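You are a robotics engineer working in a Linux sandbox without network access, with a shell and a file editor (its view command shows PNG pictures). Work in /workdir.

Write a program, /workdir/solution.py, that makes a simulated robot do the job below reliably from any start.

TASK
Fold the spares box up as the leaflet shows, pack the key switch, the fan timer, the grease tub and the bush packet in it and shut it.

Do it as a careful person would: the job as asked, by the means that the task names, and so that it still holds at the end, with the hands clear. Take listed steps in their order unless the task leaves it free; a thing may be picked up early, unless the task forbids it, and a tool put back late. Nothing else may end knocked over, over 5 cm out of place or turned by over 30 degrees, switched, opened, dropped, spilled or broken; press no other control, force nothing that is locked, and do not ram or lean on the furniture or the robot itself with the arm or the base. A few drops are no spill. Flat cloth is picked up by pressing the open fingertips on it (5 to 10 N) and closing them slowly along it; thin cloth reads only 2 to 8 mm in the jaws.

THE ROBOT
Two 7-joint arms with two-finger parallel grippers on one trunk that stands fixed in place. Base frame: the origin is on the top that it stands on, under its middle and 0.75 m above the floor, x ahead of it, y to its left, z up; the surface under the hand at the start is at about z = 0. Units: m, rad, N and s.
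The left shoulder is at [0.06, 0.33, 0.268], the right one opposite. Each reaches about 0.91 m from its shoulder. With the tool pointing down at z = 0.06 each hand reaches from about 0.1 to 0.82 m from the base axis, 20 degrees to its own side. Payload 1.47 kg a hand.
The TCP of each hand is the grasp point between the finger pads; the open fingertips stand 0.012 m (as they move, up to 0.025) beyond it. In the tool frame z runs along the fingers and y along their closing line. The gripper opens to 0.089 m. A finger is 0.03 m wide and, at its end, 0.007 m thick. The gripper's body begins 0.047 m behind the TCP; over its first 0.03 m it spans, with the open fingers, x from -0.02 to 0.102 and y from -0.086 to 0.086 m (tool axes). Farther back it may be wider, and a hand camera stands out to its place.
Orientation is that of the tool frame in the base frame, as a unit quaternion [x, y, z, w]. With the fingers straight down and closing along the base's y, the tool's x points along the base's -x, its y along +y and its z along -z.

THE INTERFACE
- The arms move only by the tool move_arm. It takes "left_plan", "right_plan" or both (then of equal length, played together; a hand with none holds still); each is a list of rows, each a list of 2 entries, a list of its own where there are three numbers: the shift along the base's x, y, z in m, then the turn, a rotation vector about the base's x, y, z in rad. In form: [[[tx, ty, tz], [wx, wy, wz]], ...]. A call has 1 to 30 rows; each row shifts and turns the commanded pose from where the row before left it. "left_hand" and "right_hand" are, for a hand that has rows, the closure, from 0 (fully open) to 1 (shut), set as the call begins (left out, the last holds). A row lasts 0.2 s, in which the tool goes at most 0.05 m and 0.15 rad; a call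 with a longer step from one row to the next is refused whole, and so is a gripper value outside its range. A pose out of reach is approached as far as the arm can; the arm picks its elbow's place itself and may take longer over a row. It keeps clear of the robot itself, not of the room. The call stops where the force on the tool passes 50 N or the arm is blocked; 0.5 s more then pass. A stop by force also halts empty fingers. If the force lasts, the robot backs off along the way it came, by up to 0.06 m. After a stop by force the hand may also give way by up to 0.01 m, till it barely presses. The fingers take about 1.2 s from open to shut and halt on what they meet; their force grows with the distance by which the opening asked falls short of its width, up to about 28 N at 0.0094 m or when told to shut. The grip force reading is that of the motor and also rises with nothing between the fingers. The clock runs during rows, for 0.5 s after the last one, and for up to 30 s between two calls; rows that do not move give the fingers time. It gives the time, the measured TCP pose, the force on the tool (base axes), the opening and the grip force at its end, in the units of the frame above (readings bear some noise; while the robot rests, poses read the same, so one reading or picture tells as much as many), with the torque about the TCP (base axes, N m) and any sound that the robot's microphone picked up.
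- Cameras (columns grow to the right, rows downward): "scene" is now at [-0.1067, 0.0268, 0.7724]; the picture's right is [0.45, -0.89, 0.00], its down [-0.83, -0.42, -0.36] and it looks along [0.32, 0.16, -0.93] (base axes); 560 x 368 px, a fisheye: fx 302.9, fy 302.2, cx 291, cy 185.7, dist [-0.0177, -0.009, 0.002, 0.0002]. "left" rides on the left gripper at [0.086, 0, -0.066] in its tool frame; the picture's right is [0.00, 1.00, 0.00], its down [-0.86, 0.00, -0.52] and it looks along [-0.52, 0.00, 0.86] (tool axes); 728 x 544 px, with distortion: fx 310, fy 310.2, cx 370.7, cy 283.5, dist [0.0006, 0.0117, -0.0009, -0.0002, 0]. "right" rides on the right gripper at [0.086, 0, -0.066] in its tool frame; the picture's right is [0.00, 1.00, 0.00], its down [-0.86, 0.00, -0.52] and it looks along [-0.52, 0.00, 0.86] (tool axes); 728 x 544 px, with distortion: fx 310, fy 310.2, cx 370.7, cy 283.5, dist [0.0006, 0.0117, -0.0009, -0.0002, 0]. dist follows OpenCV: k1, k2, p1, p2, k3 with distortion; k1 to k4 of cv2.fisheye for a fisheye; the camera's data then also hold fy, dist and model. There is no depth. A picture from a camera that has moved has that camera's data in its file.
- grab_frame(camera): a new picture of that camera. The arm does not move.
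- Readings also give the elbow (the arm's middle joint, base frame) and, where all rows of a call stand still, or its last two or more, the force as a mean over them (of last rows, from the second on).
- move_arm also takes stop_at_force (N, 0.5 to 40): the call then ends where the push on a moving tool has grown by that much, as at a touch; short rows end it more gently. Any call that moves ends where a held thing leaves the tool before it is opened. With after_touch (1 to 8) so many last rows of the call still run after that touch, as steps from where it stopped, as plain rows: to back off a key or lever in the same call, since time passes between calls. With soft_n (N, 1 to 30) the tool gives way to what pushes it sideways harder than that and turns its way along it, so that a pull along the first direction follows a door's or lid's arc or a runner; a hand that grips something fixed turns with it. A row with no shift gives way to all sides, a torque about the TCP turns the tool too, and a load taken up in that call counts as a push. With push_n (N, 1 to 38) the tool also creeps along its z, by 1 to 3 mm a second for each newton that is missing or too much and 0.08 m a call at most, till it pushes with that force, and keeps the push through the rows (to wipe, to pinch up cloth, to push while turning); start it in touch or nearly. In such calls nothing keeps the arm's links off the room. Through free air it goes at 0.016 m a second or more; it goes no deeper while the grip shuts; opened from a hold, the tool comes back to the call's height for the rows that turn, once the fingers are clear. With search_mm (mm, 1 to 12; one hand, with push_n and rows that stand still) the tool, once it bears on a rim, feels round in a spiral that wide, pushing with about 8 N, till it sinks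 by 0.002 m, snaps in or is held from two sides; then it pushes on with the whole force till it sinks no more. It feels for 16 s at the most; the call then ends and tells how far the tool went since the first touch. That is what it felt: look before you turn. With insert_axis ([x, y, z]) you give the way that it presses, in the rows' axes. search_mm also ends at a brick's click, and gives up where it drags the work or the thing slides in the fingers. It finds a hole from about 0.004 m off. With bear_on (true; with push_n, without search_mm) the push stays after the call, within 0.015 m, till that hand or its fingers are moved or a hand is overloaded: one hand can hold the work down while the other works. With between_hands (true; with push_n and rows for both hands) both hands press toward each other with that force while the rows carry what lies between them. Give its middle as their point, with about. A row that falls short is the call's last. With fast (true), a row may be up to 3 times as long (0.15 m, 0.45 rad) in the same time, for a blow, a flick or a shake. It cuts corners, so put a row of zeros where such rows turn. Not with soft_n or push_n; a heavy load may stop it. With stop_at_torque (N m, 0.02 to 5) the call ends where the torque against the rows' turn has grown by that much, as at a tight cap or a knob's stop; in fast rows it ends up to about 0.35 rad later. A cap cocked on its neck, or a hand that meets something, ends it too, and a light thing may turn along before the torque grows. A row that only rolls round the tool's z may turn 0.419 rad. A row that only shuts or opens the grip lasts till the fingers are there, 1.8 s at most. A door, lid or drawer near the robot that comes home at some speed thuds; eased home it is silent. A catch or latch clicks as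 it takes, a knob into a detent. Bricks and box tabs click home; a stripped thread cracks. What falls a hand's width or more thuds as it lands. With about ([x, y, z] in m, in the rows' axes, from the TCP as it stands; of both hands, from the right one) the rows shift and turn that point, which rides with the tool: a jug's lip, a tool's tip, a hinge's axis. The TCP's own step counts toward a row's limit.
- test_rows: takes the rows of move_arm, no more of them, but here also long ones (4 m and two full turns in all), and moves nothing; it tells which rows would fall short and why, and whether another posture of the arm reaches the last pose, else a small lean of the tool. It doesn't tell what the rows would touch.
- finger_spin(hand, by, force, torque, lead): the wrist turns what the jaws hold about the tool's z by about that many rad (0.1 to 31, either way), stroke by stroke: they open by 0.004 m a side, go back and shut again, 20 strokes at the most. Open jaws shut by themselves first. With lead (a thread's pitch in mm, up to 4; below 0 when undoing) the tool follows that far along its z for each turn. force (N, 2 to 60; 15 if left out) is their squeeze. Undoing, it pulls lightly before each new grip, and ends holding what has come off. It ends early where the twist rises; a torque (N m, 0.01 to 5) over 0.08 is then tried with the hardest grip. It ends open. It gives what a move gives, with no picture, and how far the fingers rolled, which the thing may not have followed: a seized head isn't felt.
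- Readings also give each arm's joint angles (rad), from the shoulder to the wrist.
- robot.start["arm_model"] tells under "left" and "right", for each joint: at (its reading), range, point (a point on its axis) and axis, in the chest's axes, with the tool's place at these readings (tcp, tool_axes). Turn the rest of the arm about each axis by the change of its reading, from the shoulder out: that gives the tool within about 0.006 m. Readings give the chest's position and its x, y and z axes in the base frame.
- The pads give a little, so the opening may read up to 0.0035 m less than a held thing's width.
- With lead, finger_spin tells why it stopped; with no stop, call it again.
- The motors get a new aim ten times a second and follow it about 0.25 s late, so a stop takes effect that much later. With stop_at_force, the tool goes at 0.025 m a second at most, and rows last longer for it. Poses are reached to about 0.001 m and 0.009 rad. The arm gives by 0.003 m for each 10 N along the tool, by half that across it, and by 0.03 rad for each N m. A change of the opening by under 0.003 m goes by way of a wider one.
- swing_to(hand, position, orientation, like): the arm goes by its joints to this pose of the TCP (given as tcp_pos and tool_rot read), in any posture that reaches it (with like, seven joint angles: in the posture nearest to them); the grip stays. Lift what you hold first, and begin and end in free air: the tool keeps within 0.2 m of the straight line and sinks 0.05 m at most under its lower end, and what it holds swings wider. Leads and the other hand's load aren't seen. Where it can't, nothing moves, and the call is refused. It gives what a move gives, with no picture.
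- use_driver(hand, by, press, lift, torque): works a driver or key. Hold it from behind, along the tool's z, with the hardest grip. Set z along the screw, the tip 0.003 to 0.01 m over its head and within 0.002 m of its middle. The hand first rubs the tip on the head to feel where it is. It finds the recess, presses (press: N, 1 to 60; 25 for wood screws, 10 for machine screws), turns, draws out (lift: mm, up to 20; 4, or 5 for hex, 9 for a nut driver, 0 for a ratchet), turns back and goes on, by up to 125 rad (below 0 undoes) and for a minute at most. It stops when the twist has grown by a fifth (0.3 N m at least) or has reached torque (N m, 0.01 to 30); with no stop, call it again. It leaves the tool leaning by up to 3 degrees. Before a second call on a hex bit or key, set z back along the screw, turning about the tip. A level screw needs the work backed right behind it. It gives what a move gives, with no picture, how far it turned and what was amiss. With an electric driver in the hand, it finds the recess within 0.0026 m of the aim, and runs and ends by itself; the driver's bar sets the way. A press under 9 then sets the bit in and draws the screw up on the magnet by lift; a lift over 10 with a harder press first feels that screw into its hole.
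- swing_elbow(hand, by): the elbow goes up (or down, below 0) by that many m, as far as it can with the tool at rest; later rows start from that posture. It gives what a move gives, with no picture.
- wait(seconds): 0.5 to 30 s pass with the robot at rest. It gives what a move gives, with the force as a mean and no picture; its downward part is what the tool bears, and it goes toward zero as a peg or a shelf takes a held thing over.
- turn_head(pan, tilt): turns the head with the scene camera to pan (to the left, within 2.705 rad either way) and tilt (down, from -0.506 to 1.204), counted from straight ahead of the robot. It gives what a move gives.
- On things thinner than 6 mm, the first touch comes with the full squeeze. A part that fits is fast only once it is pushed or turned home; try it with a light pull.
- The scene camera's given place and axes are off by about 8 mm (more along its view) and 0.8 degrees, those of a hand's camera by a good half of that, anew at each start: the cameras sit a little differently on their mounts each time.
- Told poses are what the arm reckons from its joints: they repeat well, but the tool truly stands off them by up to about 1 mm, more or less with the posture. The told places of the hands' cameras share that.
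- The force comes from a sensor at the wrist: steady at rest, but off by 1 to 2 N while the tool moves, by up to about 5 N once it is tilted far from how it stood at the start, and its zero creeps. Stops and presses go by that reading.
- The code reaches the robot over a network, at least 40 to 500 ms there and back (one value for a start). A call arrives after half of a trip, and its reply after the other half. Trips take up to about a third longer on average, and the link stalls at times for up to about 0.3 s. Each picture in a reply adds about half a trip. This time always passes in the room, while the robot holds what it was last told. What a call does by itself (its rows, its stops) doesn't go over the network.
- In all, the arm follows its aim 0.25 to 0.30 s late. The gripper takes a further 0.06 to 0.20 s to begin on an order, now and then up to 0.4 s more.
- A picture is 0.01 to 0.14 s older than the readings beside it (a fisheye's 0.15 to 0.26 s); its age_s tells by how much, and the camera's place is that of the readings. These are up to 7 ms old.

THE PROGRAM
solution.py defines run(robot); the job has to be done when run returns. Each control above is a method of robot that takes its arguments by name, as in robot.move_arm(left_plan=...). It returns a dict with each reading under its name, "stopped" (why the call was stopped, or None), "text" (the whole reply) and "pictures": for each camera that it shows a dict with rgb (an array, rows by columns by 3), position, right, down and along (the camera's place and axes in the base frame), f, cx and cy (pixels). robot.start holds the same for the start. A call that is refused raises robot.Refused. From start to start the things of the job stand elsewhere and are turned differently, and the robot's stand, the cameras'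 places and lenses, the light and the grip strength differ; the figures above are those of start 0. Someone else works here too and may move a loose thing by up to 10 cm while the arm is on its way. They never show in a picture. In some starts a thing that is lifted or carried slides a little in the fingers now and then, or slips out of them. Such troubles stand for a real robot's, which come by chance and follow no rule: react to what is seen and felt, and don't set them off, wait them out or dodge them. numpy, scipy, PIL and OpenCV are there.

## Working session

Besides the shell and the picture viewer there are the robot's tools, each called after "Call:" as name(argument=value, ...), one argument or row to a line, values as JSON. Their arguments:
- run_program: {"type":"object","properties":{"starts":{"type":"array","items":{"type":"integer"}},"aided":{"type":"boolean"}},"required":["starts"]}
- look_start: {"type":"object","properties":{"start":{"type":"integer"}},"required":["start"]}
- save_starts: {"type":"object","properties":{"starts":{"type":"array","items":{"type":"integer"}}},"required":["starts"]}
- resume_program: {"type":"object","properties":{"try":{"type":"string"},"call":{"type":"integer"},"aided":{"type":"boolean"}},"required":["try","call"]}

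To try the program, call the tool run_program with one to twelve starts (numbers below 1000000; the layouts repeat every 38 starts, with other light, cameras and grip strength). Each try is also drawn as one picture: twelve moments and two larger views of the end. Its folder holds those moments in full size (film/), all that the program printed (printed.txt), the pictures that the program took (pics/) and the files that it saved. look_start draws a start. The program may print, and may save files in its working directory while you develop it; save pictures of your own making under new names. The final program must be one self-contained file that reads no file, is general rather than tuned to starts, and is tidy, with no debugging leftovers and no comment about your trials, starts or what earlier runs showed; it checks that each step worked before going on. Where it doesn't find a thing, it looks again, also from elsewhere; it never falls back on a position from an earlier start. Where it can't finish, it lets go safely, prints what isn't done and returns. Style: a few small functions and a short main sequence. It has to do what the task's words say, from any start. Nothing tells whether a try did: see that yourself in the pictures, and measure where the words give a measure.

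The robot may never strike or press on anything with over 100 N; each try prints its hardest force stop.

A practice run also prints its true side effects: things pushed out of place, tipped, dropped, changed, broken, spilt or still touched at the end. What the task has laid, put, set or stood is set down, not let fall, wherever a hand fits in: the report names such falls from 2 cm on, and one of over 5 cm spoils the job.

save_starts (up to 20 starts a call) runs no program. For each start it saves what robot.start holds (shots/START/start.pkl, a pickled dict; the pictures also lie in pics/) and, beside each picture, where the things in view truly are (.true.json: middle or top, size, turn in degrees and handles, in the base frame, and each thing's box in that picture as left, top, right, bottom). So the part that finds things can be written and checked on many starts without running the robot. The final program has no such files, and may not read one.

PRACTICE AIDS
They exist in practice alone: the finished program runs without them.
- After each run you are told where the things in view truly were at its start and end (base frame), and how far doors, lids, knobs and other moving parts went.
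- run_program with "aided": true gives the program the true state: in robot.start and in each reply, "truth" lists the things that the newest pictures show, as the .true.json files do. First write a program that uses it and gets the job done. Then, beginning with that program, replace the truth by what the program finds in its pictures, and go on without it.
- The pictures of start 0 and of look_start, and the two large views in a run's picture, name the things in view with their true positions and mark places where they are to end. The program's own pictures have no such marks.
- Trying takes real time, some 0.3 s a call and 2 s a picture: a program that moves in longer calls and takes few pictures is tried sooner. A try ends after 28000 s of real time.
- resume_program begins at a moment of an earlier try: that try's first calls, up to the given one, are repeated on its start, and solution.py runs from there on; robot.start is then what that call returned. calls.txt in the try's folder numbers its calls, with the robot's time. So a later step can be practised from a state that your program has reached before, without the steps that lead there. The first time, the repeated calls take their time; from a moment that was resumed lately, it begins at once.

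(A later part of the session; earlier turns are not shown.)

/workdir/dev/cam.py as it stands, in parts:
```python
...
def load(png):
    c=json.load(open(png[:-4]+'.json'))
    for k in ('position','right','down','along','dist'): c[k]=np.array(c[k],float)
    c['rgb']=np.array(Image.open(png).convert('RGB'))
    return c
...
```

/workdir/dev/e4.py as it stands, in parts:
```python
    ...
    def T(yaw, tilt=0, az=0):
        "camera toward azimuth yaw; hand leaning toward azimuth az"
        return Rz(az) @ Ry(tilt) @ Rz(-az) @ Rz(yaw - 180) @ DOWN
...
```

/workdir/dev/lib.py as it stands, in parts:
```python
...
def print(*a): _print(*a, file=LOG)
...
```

Call:
run_program(
  starts=[16],
  aided=true,
)

```text
start 16: the program ran to its end; ended at 24 s after 41 calls; force stops 0; side effects: none; picture: runs/012_start16/film.png
truly, at the start (base frame, m): spares box middle [0.215, -0.279, 0.002], turned -83.0 degrees; key switch middle [0.322, 0.198, 0.022], turned 157.0 degrees; spares box inside top [0.217, -0.279, 0.003], turned -83.0 degrees; fan timer middle [0.301, 0.109, 0.024], turned 157.0 degrees; grease tub middle [0.211, 0.141, 0.022], turned 157.0 degrees; bush packet middle [0.23, 0.231, 0.019], turned -113.0 degrees; box leaflet middle [0.614, -0.193, 0.133], turned -86.0 degrees; spares box left lid wing middle [0.388, -0.158, 0.002], turned to 0.0 degrees (shut 90.0, open 0.0); spares box lid middle [0.397, -0.256, 0.002], turned to 0.0 degrees (shut 90.0, open 0.0); spares box lid flap middle [0.481, -0.246, 0.002], turned to 0.0 degrees (shut 90.0, open 0.0); spares box left back ear middle [0.295, -0.159, 0.002], turned to 0.0 degrees (shut 90.0, open 0.0); spares box back wall middle [0.309, -0.267, 0.002], turned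 to -0.0 degrees (shut 90.0, open 0.0); spares box right lid wing middle [0.412, -0.354, 0.002], turned to 0.0 degrees (shut 90.0, open 0.0); spares tray middle [0.27, 0.165, 0.007], turned 157.0 degrees; spares box right back ear middle [0.322, -0.375, 0.002], turned to 0.0 degrees (shut 90.0, open 0.0); spares box left side middle [0.202, -0.171, 0.002], turned to 0.0 degrees (shut 90.0, open 0.0)
truly, at the end (base frame, m): spares box middle [0.215, -0.279, 0.002], turned -83.0 degrees; key switch middle [0.322, 0.198, 0.022], turned 157.0 degrees; spares box inside top [0.217, -0.279, 0.003], turned -83.0 degrees; fan timer middle [0.301, 0.109, 0.024], turned 157.0 degrees; grease tub middle [0.211, 0.141, 0.022], turned 157.0 degrees; bush packet middle [0.23, 0.231, 0.019], turned -113.0 degrees; spares box left back ear middle [0.295, -0.159, 0.002], turned to 0.0 degrees (shut 90.0, open 0.0); spares box left lid wing middle [0.388, -0.158, 0.002], turned to 0.0 degrees (shut 90.0, open 0.0); spares box left side middle [0.202, -0.171, 0.002], turned to 0.0 degrees (shut 90.0, open 0.0); spares box back wall middle [0.309, -0.267, 0.002], turned to -0.0 degrees (shut 90.0, open 0.0); spares box lid middle [0.397, -0.256, 0.002], turned to 0.0 degrees (shut 90.0, open 0.0); spares box left front ear middle [0.106, -0.183, 0.002], turned to -0.0 degrees (shut 90.0, open 0.0); spares box lid flap middle [0.481, -0.246, 0.002], turned to 0.0 degrees (shut 90.0, open 0.0); spares box right back ear middle [0.322, -0.375, 0.002], turned to 0.0 degrees (shut 90.0, open 0.0); spares box front wall middle [0.122, -0.291, 0.002], turned to -0.0 degrees (shut 90.0, open 0.0); spares box right lid wing middle [0.412, -0.354, 0.002], turned to 0.0 degrees (shut 90.0,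 open 0.0)
truly, parts that move: spares box left lid wing turns from 90 (shut) to 0 (open) degrees: 0 at the start, 0 to 0 on the way, 0 at the end; spares box lid turns from 90 (shut) to 0 (open) degrees: 0 at the start, 0 to 0 on the way, 0 at the end; spares box lid flap turns from 90 (shut) to 0 (open) degrees: 0 at the start, 0 to 0 on the way, 0 at the end; spares box left back ear turns from 90 (shut) to 0 (open) degrees: 0 at the start, 0 to 0 on the way, 0 at the end; spares box back wall turns from 90 (shut) to 0 (open) degrees: -0 at the start, -0 to -0 on the way, -0 at the end; spares box right lid wing turns from 90 (shut) to 0 (open) degrees: 0 at the start, 0 to 0 on the way, 0 at the end; spares box right back ear turns from 90 (shut) to 0 (open) degrees: 0 at the start, 0 to 0 on the way, 0 at the end; spares box left side turns from 90 (shut) to 0 (open) degrees: 0 at the start, 0 to 0 on the way, 0 at the end
```

```bash
cd /workdir; for r in $(ls runs | tail -1); do echo $r; cat runs/$r/log.txt; done
```

```text
012_start16
right hand would fall short: row 14, 15, 16, 17, 18, 19, 20, 21, 22, 23, 24, 25, 26, 27, 28, 29, 30 (row 14: the arm would meet the robot's body; short by 0.008 m and 0.0 rad; no clear posture reaches the last pose from here) ['stopped', 'text', 'right hand would fall short', 'truth', 'pictures']
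R own base yaw180 tilt0  ok to [ 0.234 -0.277] the arm would meet the robot's body
right hand would fall short: row 20, 21, 22, 23, 24, 25, 26, 27, 28, 29, 30 (row 20: the arm would meet the robot's body; short by 0.003 m and 0.0 rad; no clear posture reaches the last pose from here) ['stopped', 'text', 'right hand would fall short', 'truth', 'pictures']
R own base yaw180 tilt25  ok to [ 0.186 -0.291] the arm would meet the robot's body
R pole yaw180  ok to [0.124 0.   ] the arm would meet the robot's body
R gap yaw180 all ok
R own base yaw90 tilt0  ok to [ 0.23  -0.278] joint 4 at its end (1 is at the shoulder)
R own base yaw90 tilt25  ok to [ 0.165 -0.298] the arm would meet the robot's body
R pole yaw90  ok to [0.087 0.   ] the arm would meet the robot's body
R gap yaw90 all ok
R own base yaw0 tilt0  ok to [ 0.232 -0.277] joint 4 at its end (1 is at the shoulder)
R own base yaw0 tilt25  ok to [ 0.153 -0.302] the arm would meet the robot's body
R pole yaw0  ok to [0.074 0.   ] the arm would meet the robot's body
R gap yaw0 all ok
R own base yaw-90 tilt0  ok to [ 0.228 -0.278] joint 4 at its end (1 is at the shoulder)
R own base yaw-90 tilt25  ok to [ 0.173 -0.295] the arm would meet the robot's body
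R pole yaw-90  ok to [0.085 0.   ] joint 7 at its end (1 is at the shoulder)
R gap yaw-90  ok to [ 0.104 -0.13 ] joint 4, 7 at its end (1 is at the shoulder)
L other base yaw180  ok to [ 0.146 -0.236] the arm would meet the robot's body
L gap yaw180 all ok
L other base yaw90 pre ok to [ 0.203 -0.093] joint 1 at its end (1 is at the shoulder)
L gap yaw90 pre ok to [ 0.259 -0.15 ] joint 1 at its end (1 is at the shoulder)
L other base yaw0 pre ok to [ 0.21  -0.076] joint 2, 7 at its end (1 is at the shoulder)
L gap yaw0 pre ok to [ 0.28 -0.15] joint 2, 7 at its end (1 is at the shoulder)
L other base yaw-90 pre ok to [ 0.217 -0.058] joint 7 at its end (1 is at the shoulder)
L gap yaw-90 pre ok to [ 0.302 -0.15 ] joint 7 at its end (1 is at the shoulder)
[0.838, -0.098, -0.208, 2.852, -0.052, 0.391, 0.681]
L to R(0.3,-0.15) yaw0 tilt0 pre ok to [0.3   0.073] joint 2, 7 at its end (1 is at the shoulder)
L to R(0.3,-0.15) yaw180 tilt0  ok to [ 0.3   -0.072] the arm would meet the other arm
L to R(0.3,-0.15) yaw90 tilt0  ok to [ 0.3  -0.07] the arm would meet the other arm
L to R(0.3,-0.15) yaw0 tilt15 pre ok to [0.3   0.073] joint 2, 7 at its end (1 is at the shoulder)
L to R(0.3,-0.15) yaw0 tilt25 pre ok to [0.3   0.073] joint 2, 7 at its end (1 is at the shoulder)
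L to R(0.3,-0.15) yaw90 tilt25 pre ok to [0.3   0.057] joint 2, 7 at its end (1 is at the shoulder)
L to R(0.3,-0.15) yaw0 tilt35 pre ok to [0.3   0.073] joint 2, 7 at its end (1 is at the shoulder)
L to R(0.3,-0.15) yaw90 tilt35 pre ok to [0.3   0.057] joint 2, 7 at its end (1 is at the shoulder)
L to R(0.3,-0.15) yaw-90 tilt35 pre ok to [0.3  0.09] joint 2, 7 at its end (1 is at the shoulder)
L to R from near yaw180 tilt0  ok to [ 0.168 -0.134] the arm would meet the other arm
L to R from near yaw90 tilt0 pre ok to [ 0.134 -0.129] joint 1 at its end (1 is at the shoulder)
L to R from near yaw180 tilt25 pre ok to [ 0.129 -0.129] the arm would meet the robot's body
L to R from near yaw90 tilt25 pre ok to [ 0.134 -0.129] joint 1 at its end (1 is at the shoulder)
```

```bash
cd /workdir
cat > dev/kin.py <<'EOF'
"""Rough arm model: IK with J3 = 0 and sphere clearances."""
import numpy as np
from scipy.spatial.transform import Rotation as Rot
def tool(az, lx=0, ly=0):
    return (Rot.from_rotvec(np.radians([-ly, lx, 0])) * Rot.from_euler('z', az, degrees=True)).as_matrix() @ np.diag([1., -1, -1])
SH = {'left': np.array([0.06, 0.33, 0.268]), 'right': np.array([0.06, -0.33, 0.268])}
L1, L2 = np.hypot(0.293, 0.0525), np.hypot(0.3425, 0.0775)
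def arm(h, tcp, R):
    """returns dict of joint points, J4, J7"""
    S = SH[h]; z = R[:, 2]; P7 = tcp - z * 0.247
    g = S - P7; g[2] = 0; g = g - z * (g @ z); g /= np.linalg.norm(g)
    for _ in range(12):
        W = P7 + 0.076 * g
        d = W - S; D = np.linalg.norm(d); e = d / D
        rad = np.array([d[0], d[1], 0]); rad /= np.linalg.norm(rad)
        n = np.cross([0, 0, 1], rad); up = np.cross(e, n)
        a = np.clip((L1**2 - L2**2 + D * D) / (2 * D), -L1, L1)
        E = S + a * e + np.sqrt(L1**2 - a * a) * up
        f = (W - E) / L2
        ang = np.arctan2(0.0775, 0.3425)
        f5 = Rot.from_rotvec(n * ang).apply(f)
        K = W - f5 * 0.3425
        g2 = -(f5 - z * (f5 @ z))
        if np.linalg.norm(g2) > 1e-3:
            g2 /= np.linalg.norm(g2)
            if g2 @ g < -0.3: g2 = -g2
            g = g * 0.5 + g2 * 0.5; g /= np.linalg.norm(g)
    inner = np.arccos(np.clip((L1**2 + L2**2 - D * D) / (2 * L1 * L2), -1, 1))
    j4 = np.pi - inner + np.arctan2(0.0525, 0.293) + ang
    j7 = np.degrees(np.arccos(np.clip(-g @ R[:, 0], -1, 1)))
    return dict(S=S, E=E, K=K, W=W, P7=P7, j4=j4, j7=j7, D=D)
def seg(a, b, r, n): return [[*(a + (b - a) * t), r] for t in np.linspace(0, 1, n)]
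def spheres(h, tcp, R, width=0.0):
    k = arm(h, tcp, R); T = lambda *p: tcp + R @ np.array(p)
    body = seg(k['S'] * [1, 1, 0], k['S'], 0.06, 8) + seg(k['S'], k['E'], 0.06, 8)
    fore = seg(k['K'], k['W'], 0.048, 10) + seg(k['W'], k['P7'], 0.05, 3) + seg(k['P7'], T(0, 0, -0.15), 0.043, 4)
    hand = []
    for y in (-0.017, 0.017): hand += seg(T(0, y, -0.075), T(0, y, -0.13), 0.033, 3)
    hand += [[*T(0.086, 0, -0.075), 0.02], [*T(0.06, 0, -0.1), 0.012]]
    for s in (-1, 1):
        hand += seg(T(0, s * (width / 2 + 0.003), 0.01), T(0, s * (width / 2 + 0.008), -0.03), 0.012, 3)
        hand += [[*T(0, s * (width * 0.45 + 0.03), -0.055), 0.015]]
    return np.array(body), np.array(fore), np.array(hand), k
def gap(a, b):
    return (np.linalg.norm(a[:, None, :3] - b[None, :, :3], axis=2) - a[:, None, 3] - b[None, :, 3]).min()
POLE = np.array(seg(np.array([0, 0, 0.]), np.array([0, 0, 0.6]), 0.03, 20))
def check(L, Rr, wl=0, wr=0):
    """L, Rr: (tcp, R). returns dict of margins in mm / deg"""
    lb, lf, lh, lk = spheres('left', *L, wl); rb, rf, rh, rk = spheres('right', *Rr, wr)
    l, r = np.vstack([lf, lh]), np.vstack([rf, rh])
    return dict(arms=1e3 * min(gap(l, r), gap(l, rb), gap(r, lb)), hands=1e3 * gap(lh, rh), ownL=1e3 * gap(lh, lb[:8]), ownR=1e3 * gap(rh, rb[:8]),
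                pole=1e3 * min(gap(l, POLE), gap(r, POLE)), j4L=np.degrees(3.159 - lk['j4']), j4R=np.degrees(3.159 - rk['j4']), j7L=175 - lk['j7'], j7R=175 - rk['j7'])
if __name__ == '__main__':
    A = np.array; far = (A([0.3, 0.35, 0.25]), tool(180))
    pr = lambda t, d: print(t, {k: round(float(v)) for k, v in d.items()})
    k = arm('right', A([0.3, -0.15, 0.03]), tool(0)); print(k['j4'], k['j7'], k['E'], '(2.852, 39)')
    k = arm('right', A([0.4526, -0.094, 0.2367]), tool(180)); print(k['j4'], k['j7'], k['E'], '(2.063, 149, .095 -.309 .563)')
    for p, R in (([0.234, -0.277], tool(180)), ([0.23, -0.278], tool(90)), ([0.186, -0.291], tool(180, 24, 7)), ([0.153, -0.302], tool(0, 24, 7)), ([0.124, 0], tool(180)), ([0.074, 0], tool(0))):
        pr(p, check(far, (A([*p, 0.03]), R)))
    Rr = (A([0.3, -0.15, 0.03]), tool(0))
    pr('hh', check((A([0.3, -0.072, 0.03]), tool(180)), Rr))
    pr('hh2', check((A([0.168, -0.134, 0.03]), tool(180)), Rr))
    pr('ob', check((A([0.146, -0.236, 0.03]), tool(180)), (A([0.3, -0.55, 0.25]), tool(180))))
EOF
python3 dev/kin.py; MUJOCO_GL=osmesa python3 -c "
import mujoco
m=mujoco.MjModel.from_xml_string('<mujoco><worldbody><geom size=\"1\"/></worldbody></mujoco>'); r=mujoco.Renderer(m); print('osmesa ok')" 2>&1 | tail -1;  MUJOCO_GL=egl python3 -c "
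import mujoco
m=mujoco.MjModel.from_xml_string('<mujoco><worldbody><geom size=\"1\"/></worldbody></mujoco>'); r=mujoco.Renderer(m); print('egl ok')" 2>&1 | tail -1
```

```text
2.8546363493456184 36.86989764584404 [ 0.07822763 -0.31632927  0.56479305] (2.852, 39)
2.0636129667436007 148.9890511480374 [ 0.09426397 -0.30940322  0.56296949] (2.063, 149, .095 -.309 .563)
[0.234, -0.277] {'arms': 522, 'hands': 553, 'ownL': 85, 'ownR': 23, 'pole': 246, 'j4L': 29, 'j4R': -6, 'j7L': 0, 'j7R': 12}
[0.23, -0.278] {'arms': 469, 'hands': 519, 'ownL': 85, 'ownR': 69, 'pole': 246, 'j4L': 29, 'j4R': -6, 'j7L': 0, 'j7R': 102}
[0.186, -0.291] {'arms': 516, 'hands': 555, 'ownL': 85, 'ownR': 14, 'pole': 246, 'j4L': 29, 'j4R': 7, 'j7L': 0, 'j7R': 12}
[0.153, -0.302] {'arms': 523, 'hands': 570, 'ownL': 85, 'ownR': 22, 'pole': 246, 'j4L': 29, 'j4R': 0, 'j7L': 0, 'j7R': 159}
[0.124, 0] {'arms': 226, 'hands': 329, 'ownL': 85, 'ownR': 227, 'pole': -11, 'j4L': 29, 'j4R': 24, 'j7L': 0, 'j7R': 74}
[0.074, 0] {'arms': 220, 'hands': 344, 'ownL': 85, 'ownR': 220, 'pole': -6, 'j4L': 29, 'j4R': 23, 'j7L': 0, 'j7R': 87}
hh {'arms': -22, 'hands': -22, 'ownL': 351, 'ownR': 197, 'pole': 143, 'j4L': 52, 'j4R': 17, 'j7L': 54, 'j7R': 138}
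hh2 {'arms': -6, 'hands': 67, 'ownL': 367, 'ownR': 197, 'pole': 56, 'j4L': 54, 'j4R': 17, 'j7L': 72, 'j7R': 138}
ob {'arms': 15, 'hands': 293, 'ownL': 463, 'ownR': 195, 'pole': 31, 'j4L': 78, 'j4R': 40, 'j7L': 76, 'j7R': 38}
AttributeError: 'NoneType' object has no attribute 'glGetError'
AttributeError: 'NoneType' object has no attribute 'eglQueryString'
```

```bash
cd /workdir && ls && cat dev/lib.py && ls dev
```

```text
dev
pics
runs
shots
solution.py
start0
import numpy as np
from scipy.spatial.transform import Rotation as Rot
np.set_printoptions(precision=4, suppress=True, linewidth=170)
DOWN = np.diag([-1.0, 1.0, -1.0])
def Rx(a): return Rot.from_euler('x', a, degrees=True).as_matrix()
def Ry(a): return Rot.from_euler('y', a, degrees=True).as_matrix()
def Rz(a): return Rot.from_euler('z', a, degrees=True).as_matrix()
LOG = open('log.txt', 'w', buffering=1)
_print = print
def print(*a): _print(*a, file=LOG)
A = lambda *a: np.array(a, float)

class Bot:
    def __init__(s, robot):
        s.r = robot; s.st = dict(robot.start); s.T = {}
        s.truth(robot.start); s.cmd = {h: s.meas(h) for h in ('left', 'right')}
    def truth(s, r):
        for t in r.get('truth') or []: s.T[t['name'].replace('spares box ', '')] = t
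    def pose(s, h): return s.cmd[h]
    def meas(s, h):
        return np.array(s.st[h + '_tcp_pos']), Rot.from_quat(s.st[h + '_tool_rot']).as_matrix()
    def F(s, h): return np.array(s.st[h + '_contact_force'])
    def rows(s, h, poses, step=0.045, turn=0.14):
        p0, R0 = s.pose(h); out = []
        for p, R in poses:
            d = np.array(p) - p0; w = Rot.from_matrix(R @ R0.T).as_rotvec()
            n = int(max(np.linalg.norm(d) / step, np.linalg.norm(w) / turn)) + 1
            out += [[list(d / n), list(w / n)]] * n
            p0, R0 = np.array(p), R
        return out
    keep = None
    def call(s, **kw):
        if s.keep and s.keep + '_plan' not in kw:
            n = len(kw.get('left_plan') or kw.get('right_plan'))
            kw[s.keep + '_plan'] = [[[0, 0, 0], [0, 0, 0]]] * n
        r = s.r.move_arm(**kw); s.st.update(r)
        for h in ('left', 'right'):
            if h + '_plan' in kw:
                p, R = s.cmd[h]
                for d, w in kw[h + '_plan']: p, R = p + d, Rot.from_rotvec(w).as_matrix() @ R
                s.cmd[h] = s.meas(h) if r['stopped'] or 'out of reach' in r['text'] or 'push_n' in kw else (p, R)
        for l in r['text'].split('\n'):
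            if not l.startswith(('clock', 'left_', 'right_', 'chest', 'head', 'left joints', 'right joints')): print('  >', l.replace('the force on the tool changed by as much as was asked; the commanded pose now lies on the row\'s line, as far along as the tool got', 'touch')[:260])
        return r
    def path(s, h, poses, grip=None, step=0.045, turn=0.14, **kw):
        rows = s.rows(h, poses, step, turn)
        if grip is not None: kw[h + '_hand'] = grip
        for i in range(0, len(rows), 30):
            r = s.call(**{h + '_plan': rows[i:i + 30]}, **kw)
            if r['stopped']: break
        return r
    def go(s, h, p, R, **kw): return s.path(h, [(p, R)], **kw)
    def by(s, h, d, **kw):
        p, R = s.pose(h); return s.go(h, p + d, R, **kw)
    def wait(s, t): s.st.update(s.r.wait(seconds=t))
    def snap(s, c):
        r = s.r.grab_frame(camera=c); s.truth(r)
        ab = lambda n: ''.join(w[0] for w in n.split()[2:]).upper() if len(n.split()) > 3 else n.split()[-1]
        print('  ', c, *sorted(f"{ab(t['name'])}={t['now'] if 'now' in t else (t['centre'], t['yaw'], t['tilt'])}" for t in r.get('truth') or [] if t['name'].startswith('spares box') and 'inside' not in t['name'] and abs(t.get('now', 9)) > 0.6))
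        return r['pictures'][c]
    def show(s, tag=''):
        print(tag, 't', s.st['clock'], *[f"{h[0]} {np.array(s.st[h+'_tcp_pos'])} F{s.F(h)} w{s.st[h+'_width']}" for h in ('left', 'right')])
    def frame(s):
        b = s.T['spares box']
        return np.array([*b['centre'][:2], 0.0]), Rz(b['yaw'])
cam.py
e1.py
e2.py
e3.py
e4.py
kin.py
lib.py
mk.sh
mont.py
```

```bash
cd /workdir && cat dev/kin.py && cat dev/cam.py && cat dev/mont.py && cat dev/mk.sh && ls dev/*.py && ls -d */ && ls runs 2>/dev/null | head -50
```

```text
"""Rough arm model: IK with J3 = 0 and sphere clearances."""
import numpy as np
from scipy.spatial.transform import Rotation as Rot
def tool(az, lx=0, ly=0):
    return (Rot.from_rotvec(np.radians([-ly, lx, 0])) * Rot.from_euler('z', az, degrees=True)).as_matrix() @ np.diag([1., -1, -1])
SH = {'left': np.array([0.06, 0.33, 0.268]), 'right': np.array([0.06, -0.33, 0.268])}
L1, L2 = np.hypot(0.293, 0.0525), np.hypot(0.3425, 0.0775)
def arm(h, tcp, R):
    """returns dict of joint points, J4, J7"""
    S = SH[h]; z = R[:, 2]; P7 = tcp - z * 0.247
    g = S - P7; g[2] = 0; g = g - z * (g @ z); g /= np.linalg.norm(g)
    for _ in range(12):
        W = P7 + 0.076 * g
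        d = W - S; D = np.linalg.norm(d); e = d / D
        rad = np.array([d[0], d[1], 0]); rad /= np.linalg.norm(rad)
        n = np.cross([0, 0, 1], rad); up = np.cross(e, n)
        a = np.clip((L1**2 - L2**2 + D * D) / (2 * D), -L1, L1)
        E = S + a * e + np.sqrt(L1**2 - a * a) * up
        f = (W - E) / L2
        ang = np.arctan2(0.0775, 0.3425)
        f5 = Rot.from_rotvec(n * ang).apply(f)
        K = W - f5 * 0.3425
        g2 = -(f5 - z * (f5 @ z))
        if np.linalg.norm(g2) > 1e-3:
            g2 /= np.linalg.norm(g2)
            if g2 @ g < -0.3: g2 = -g2
            g = g * 0.5 + g2 * 0.5; g /= np.linalg.norm(g)
    inner = np.arccos(np.clip((L1**2 + L2**2 - D * D) / (2 * L1 * L2), -1, 1))
    j4 = np.pi - inner + np.arctan2(0.0525, 0.293) + ang
    j7 = np.degrees(np.arccos(np.clip(-g @ R[:, 0], -1, 1)))
    return dict(S=S, E=E, K=K, W=W, P7=P7, j4=j4, j7=j7, D=D)
def seg(a, b, r, n): return [[*(a + (b - a) * t), r] for t in np.linspace(0, 1, n)]
def spheres(h, tcp, R, width=0.0):
    k = arm(h, tcp, R); T = lambda *p: tcp + R @ np.array(p)
    body = seg(k['S'] * [1, 1, 0], k['S'], 0.06, 8) + seg(k['S'], k['E'], 0.06, 8)
    fore = seg(k['K'], k['W'], 0.048, 10) + seg(k['W'], k['P7'], 0.05, 3) + seg(k['P7'], T(0, 0, -0.15), 0.043, 4)
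    hand = []
    for y in (-0.017, 0.017): hand += seg(T(0, y, -0.075), T(0, y, -0.13), 0.033, 3)
    hand += [[*T(0.086, 0, -0.075), 0.02], [*T(0.06, 0, -0.1), 0.012]]
    for s in (-1, 1):
        hand += seg(T(0, s * (width / 2 + 0.003), 0.01), T(0, s * (width / 2 + 0.008), -0.03), 0.012, 3)
        hand += [[*T(0, s * (width * 0.45 + 0.03), -0.055), 0.015]]
    return np.array(body), np.array(fore), np.array(hand), k
def gap(a, b):
    return (np.linalg.norm(a[:, None, :3] - b[None, :, :3], axis=2) - a[:, None, 3] - b[None, :, 3]).min()
POLE = np.array(seg(np.array([0, 0, 0.]), np.array([0, 0, 0.6]), 0.03, 20))
def check(L, Rr, wl=0, wr=0):
    """L, Rr: (tcp, R). returns dict of margins in mm / deg"""
    lb, lf, lh, lk = spheres('left', *L, wl); rb, rf, rh, rk = spheres('right', *Rr, wr)
    l, r = np.vstack([lf, lh]), np.vstack([rf, rh])
    return dict(arms=1e3 * min(gap(l, r), gap(l, rb), gap(r, lb)), hands=1e3 * gap(lh, rh), ownL=1e3 * gap(lh, lb[:8]), ownR=1e3 * gap(rh, rb[:8]),
                pole=1e3 * min(gap(l, POLE), gap(r, POLE)), j4L=np.degrees(3.159 - lk['j4']), j4R=np.degrees(3.159 - rk['j4']), j7L=175 - lk['j7'], j7R=175 - rk['j7'])
if __name__ == '__main__':
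    A = np.array; far = (A([0.3, 0.35, 0.25]), tool(180))
    pr = lambda t, d: print(t, {k: round(float(v)) for k, v in d.items()})
    k = arm('right', A([0.3, -0.15, 0.03]), tool(0)); print(k['j4'], k['j7'], k['E'], '(2.852, 39)')
    k = arm('right', A([0.4526, -0.094, 0.2367]), tool(180)); print(k['j4'], k['j7'], k['E'], '(2.063, 149, .095 -.309 .563)')
    for p, R in (([0.234, -0.277], tool(180)), ([0.23, -0.278], tool(90)), ([0.186, -0.291], tool(180, 24, 7)), ([0.153, -0.302], tool(0, 24, 7)), ([0.124, 0], tool(180)), ([0.074, 0], tool(0))):
        pr(p, check(far, (A([*p, 0.03]), R)))
    Rr = (A([0.3, -0.15, 0.03]), tool(0))
    pr('hh', check((A([0.3, -0.072, 0.03]), tool(180)), Rr))
    pr('hh2', check((A([0.168, -0.134, 0.03]), tool(180)), Rr))
    pr('ob', check((A([0.146, -0.236, 0.03]), tool(180)), (A([0.3, -0.55, 0.25]), tool(180))))
import json, numpy as np, cv2
from PIL import Image
def load(png):
    c=json.load(open(png[:-4]+'.json'))
    for k in ('position','right','down','along','dist'): c[k]=np.array(c[k],float)
    c['rgb']=np.array(Image.open(png).convert('RGB'))
    return c
def project(c,P):
    d=np.asarray(P,float)-c['position']
    x,y,z=d@c['right'],d@c['down'],d@c['along']
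    k=c['dist']
    if c['model']=='fisheye':
        r=np.hypot(x,y)+1e-12; t=np.arctan2(r,z); t2=t*t
        s=t*(1+t2*(k[0]+t2*(k[1]+t2*(k[2]+t2*k[3]))))/r
        a,b=x*s,y*s
    else:
        z=np.maximum(z,1e-4)
        x,y=x/z,y/z; r2=x*x+y*y; s=1+r2*(k[0]+r2*(k[1]+r2*k[4]))
        a=x*s+2*k[2]*x*y+k[3]*(r2+2*x*x); b=y*s+k[2]*(r2+2*y*y)+2*k[3]*x*y
    return np.stack([c['f']*a+c['cx'],c['fy']*b+c['cy']],-1)
import sys
from PIL import Image, ImageDraw
def mont(files, out, cols=2, rot=0, scale=1.0, crop=None):
    ims=[Image.open(f).convert('RGB') for f in files]
    if crop: ims=[i.crop(crop) for i in ims]
    if rot: ims=[i.rotate(rot) for i in ims]
    ims=[i.resize((int(i.width*scale),int(i.height*scale)),Image.LANCZOS) for i in ims]
    w=max(i.width for i in ims); h=max(i.height for i in ims)
    W=Image.new('RGB',(w*cols,h*((len(ims)+cols-1)//cols)))
    for k,i in enumerate(ims):
        ImageDraw.Draw(i).text((3,3),files[k].split('/')[-1],fill=(255,255,0))
        W.paste(i,((k%cols)*w,(k//cols)*h))
    W.save(out)
if __name__=='__main__':
    mont(sys.argv[5:],sys.argv[1],int(sys.argv[2]),int(sys.argv[3]),float(sys.argv[4]))
#!/bin/bash
cat /workdir/dev/lib.py /workdir/dev/$1.py > /workdir/solution.py
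dev/cam.py
dev/e1.py
dev/e2.py
dev/e3.py
dev/e4.py
dev/kin.py
dev/lib.py
dev/mont.py
dev/
pics/
runs/
shots/
start0/
003_start0
004_start0
005_start0
006_start2
007_start2
007_start30
008_start30
009_start2
010_start2
011_start2
012_start16
```

View /workdir/start0/pics/000_scene.png

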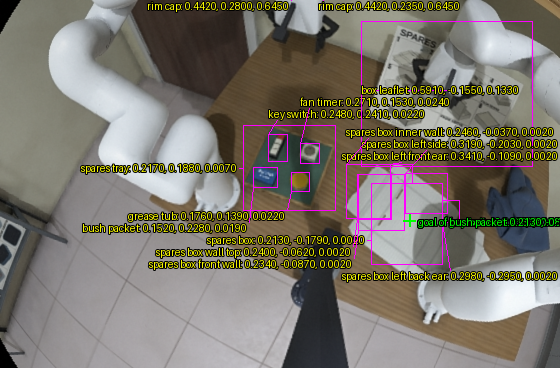

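```bash
cd /workdir && cat dev/e3.py && ls runs/011_start2 runs/011_start2/pics && cat runs/011_start2/log.txt | head -150 && ls pics shots/2 shots/2/pics
```

```text
def run(robot):
    b = Bot(robot)
    c, B = A(0.275, -0.199, 0), Rz(177.3)
    W = lambda u, v, z: c + B @ A(u, v, z) / 1000
    R = B @ np.array([[-1, 0, 0], [0, 1, 0], [0, 0, -1.0]])
    edge = A(-0.0154, 0, 0.024)
    def at(r, z, v=0): return W(-(86.5 + r), v, z) - R @ edge, R
    def rz():
        p, Rm = b.meas('right')
        q = B.T @ (p + Rm @ edge - c) * 1000
        return -q[0] - 86.5, q[2]
    def show(tag): print(tag, np.round(rz(), 1), 'F', np.round(B.T @ b.F('right'), 1), 'FL', np.round(B.T @ b.F('left'), 1))
    b.go('right', *at(54, -4), stop_at_force=2, step=0.003); show('table')
    z0 = rz()[1]
    for pre in (7, 10, 13):
        b.go('right', *at(54, z0 + 0.2))
        b.go('right', *at(30, z0 + 0.2), stop_at_force=2, step=0.002); show('edge')
        r0 = rz()[0]
        b.go('right', *at(r0 + 1, z0 - 1.5)); show('down'); b.go('right', *at(r0 - pre, z0 - 2.5), step=0.001); show('preload')
        def arc1(t):
            a = np.radians(t); return at(r0 - 45 + (45 - pre) * np.cos(a), z0 - 1 + (45 - pre) * np.sin(a))
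        t0 = 0
        for t in (5, 10, 15, 20, 25, 30, 40, 50):
            b.path('right', [arc1(x) for x in np.arange(t0 + 2.5, t + 1, 2.5)]); show(t); t0 = t
            if np.linalg.norm(b.F('right')) < 1: break
        b.snap('right')
        b.go('right', *at(54, rz()[1])); b.snap('right')
        if b.T['left side']['now'] > 8: break
    else: return
    b.go('right', *at(54, 3))
    def arc(t):
        a = np.radians(t)
        if t <= 90: return at(r0 - 45 + 45 * np.cos(a) + 1.5 * np.sin(a), max(1.5, 1.5 + 45 * np.sin(a) - 10))
        return at(r0 - 45 + 35 * np.cos(a) + 1.5 * np.sin(a), 1.5 + 35 * np.sin(a) - 1.5 * np.cos(a))
    b.path('right', [arc(x) for x in np.arange(15, 61, 5)]); b.wait(1); show(60)
    for t in (90, 110, 130, 150):
        b.path('right', [arc(x) for x in np.arange(60, t + 1, 10)]); b.wait(1); show(t); b.snap('right')
        b.path('right', [arc(x) for x in np.arange(t, 79, -10)] + [at(40, 25)]); show('rel'); b.snap('right')
    b.wait(10); b.snap('right')
runs/011_start2:
calls.txt
film
film.png
log.txt
pics
printed.txt
solution.py

runs/011_start2/pics:
023_right.json
023_right.png
025_right.json
025_right.png
032_right.json
032_right.png
035_right.json
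035_right.png
038_right.json
038_right.png
041_right.json
041_right.png
044_right.json
044_right.png
047_right.json
047_right.png
050_right.json
050_right.png
053_right.json
053_right.png
056_right.json
056_right.png
  > stopped in row 6 (right hand): touch
table [53.9  0.9] F [-0.1 -0.   0.6] FL [ 4.5 -9.9 27.7]
  > stopped in row 8 (right hand): touch
edge [44.7  1.2] F [-0.5 -0.   0.4] FL [ 4.  -9.4 27.3]
down [45.   0.8] F [ 1.8 -0.1  4.7] FL [ 4.1 -9.3 27.3]
preload [44.9  0.8] F [-9.8 -0.4  0.2] FL [ 4.  -8.8 27.2]
5 [44.3  5.4] F [-10.3   0.1  -1.1] FL [ 4.  -8.6 26.9]
10 [43.7  8.5] F [-11.1   1.7  -1.4] FL [ 4.  -8.5 26.9]
15 [43.4 11.1] F [-11.1   1.9  -1.7] FL [ 4.3 -8.2 26.9]
20 [42.1 15.1] F [-11.4   1.4  -1. ] FL [ 4.2 -8.2 26.8]
25 [40.9 18.5] F [-11.1   0.6  -0.4] FL [ 4.2 -7.9 26.7]
30 [39.3 22. ] F [-10.7   0.7   0.7] FL [ 4.3 -7.8 26.7]
40 [35.6 27.9] F [-10.4   1.    2.2] FL [ 4.3 -7.7 26.7]
50 [31.3 33.2] F [-9.9  2.7  4.1] FL [ 4.4 -7.5 26.4]
   right LS=45.9 box=([0.274, -0.199, 0.002], 178.0, 0)
   right LS=18.7 box=([0.274, -0.199, 0.002], 178.0, 0)
60 [26.1 31.4] F [-5.4 -0.3  1.2] FL [ 4.7 -8.  28.1]
90 [ 2.2 37.1] F [-3.   0.6  1.5] FL [ 4.6 -7.7 28. ]
   right LS=88.5 box=([0.275, -0.2, 0.002], 178.0, 0)
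rel [39.4 23.6] F [-0.3  0.2  0.1] FL [ 4.4 -7.5 27.7]
   right LS=46.7 box=([0.275, -0.2, 0.002], 178.0, 0)
110 [-10.7  35.1] F [-3.5  0.1  0.7] FL [ 4.3 -7.2 27.7]
   right LS=109.0 box=([0.275, -0.2, 0.002], 178.0, 0)
rel [39.4 23.8] F [-0.1 -0.2  0.1] FL [ 4.1 -6.8 27.5]
   right LS=58.7 box=([0.275, -0.2, 0.002], 178.0, 0)
130 [-20.4  30.5] F [-3.   0.5  1.6] FL [ 3.7 -6.1 27. ]
   right LS=127.5 box=([0.275, -0.2, 0.002], 178.0, 0)
rel [39.6 24.2] F [ 0.  -0.2  0.1] FL [ 3.6 -5.9 26.8]
   right LS=69.9 box=([0.275, -0.2, 0.002], 178.0, 0)
150 [-26.5  24.1] F [-4.9  3.3  8.3] FL [ 3.8 -5.7 26.7]
   right LBE=-15.7 LFE=-15.7 LS=141.8 box=([0.275, -0.2, 0.001], 178.0, 0)
rel [39.6 24.1] F [ 0.1 -0.1  0.1] FL [ 3.7 -5.6 26.9]
   right LBE=-2.3 LFE=-2.4 LS=79.5 box=([0.275, -0.2, 0.002], 178.0, 0)
   right LBE=-2.3 LFE=-2.3 LS=79.5 box=([0.275, -0.2, 0.002], 178.0, 0)
pics:

shots/2:
pics
start.pkl

shots/2/pics:
000_left.json
000_left.png
000_left.true.json
000_right.json
000_right.png
000_right.true.json
000_scene.json
000_scene.png
000_scene.true.json
```

```bash
cd /workdir && ls runs/003_start0/pics runs/004_start0/pics runs/005_start0/pics | head -60; python3 dev/mont.py /tmp/m.png 2 0 1.0 shots/2/pics/000_scene.png shots/2/pics/000_right.png shots/30/pics/000_scene.png shots/30/pics/000_right.png; python3 -c "
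import json
for t in json.load(open('shots/2/pics/000_scene.true.json')): print(t)
" | cut -c1-400
```

```text
runs/003_start0/pics:
000_left.json
000_left.png
000_right.json
000_right.png
000_scene.json
000_scene.png
002_right.json
002_right.png
004_right.json
004_right.png
006_right.json
006_right.png
009_right.json
009_right.png
012_right.json
012_right.png
014_right.json
014_right.png
017_right.json
017_right.png
018_scene.json
018_scene.png

runs/004_start0/pics:
000_left.json
000_left.png
000_right.json
000_right.png
000_scene.json
000_scene.png
003_right.json
003_right.png
005_right.json
005_right.png
008_right.json
008_right.png
010_right.json
010_right.png
012_right.json
012_right.png
014_right.json
014_right.png
019_right.json
019_right.png
023_right.json
023_right.png
026_right.json
026_right.png
033_left.json
033_left.png
036_left.json
036_left.png
040_left.json
040_left.png
044_left.json
044_left.png
048_left.json
048_left.png
051_left.json
time_s
things
```

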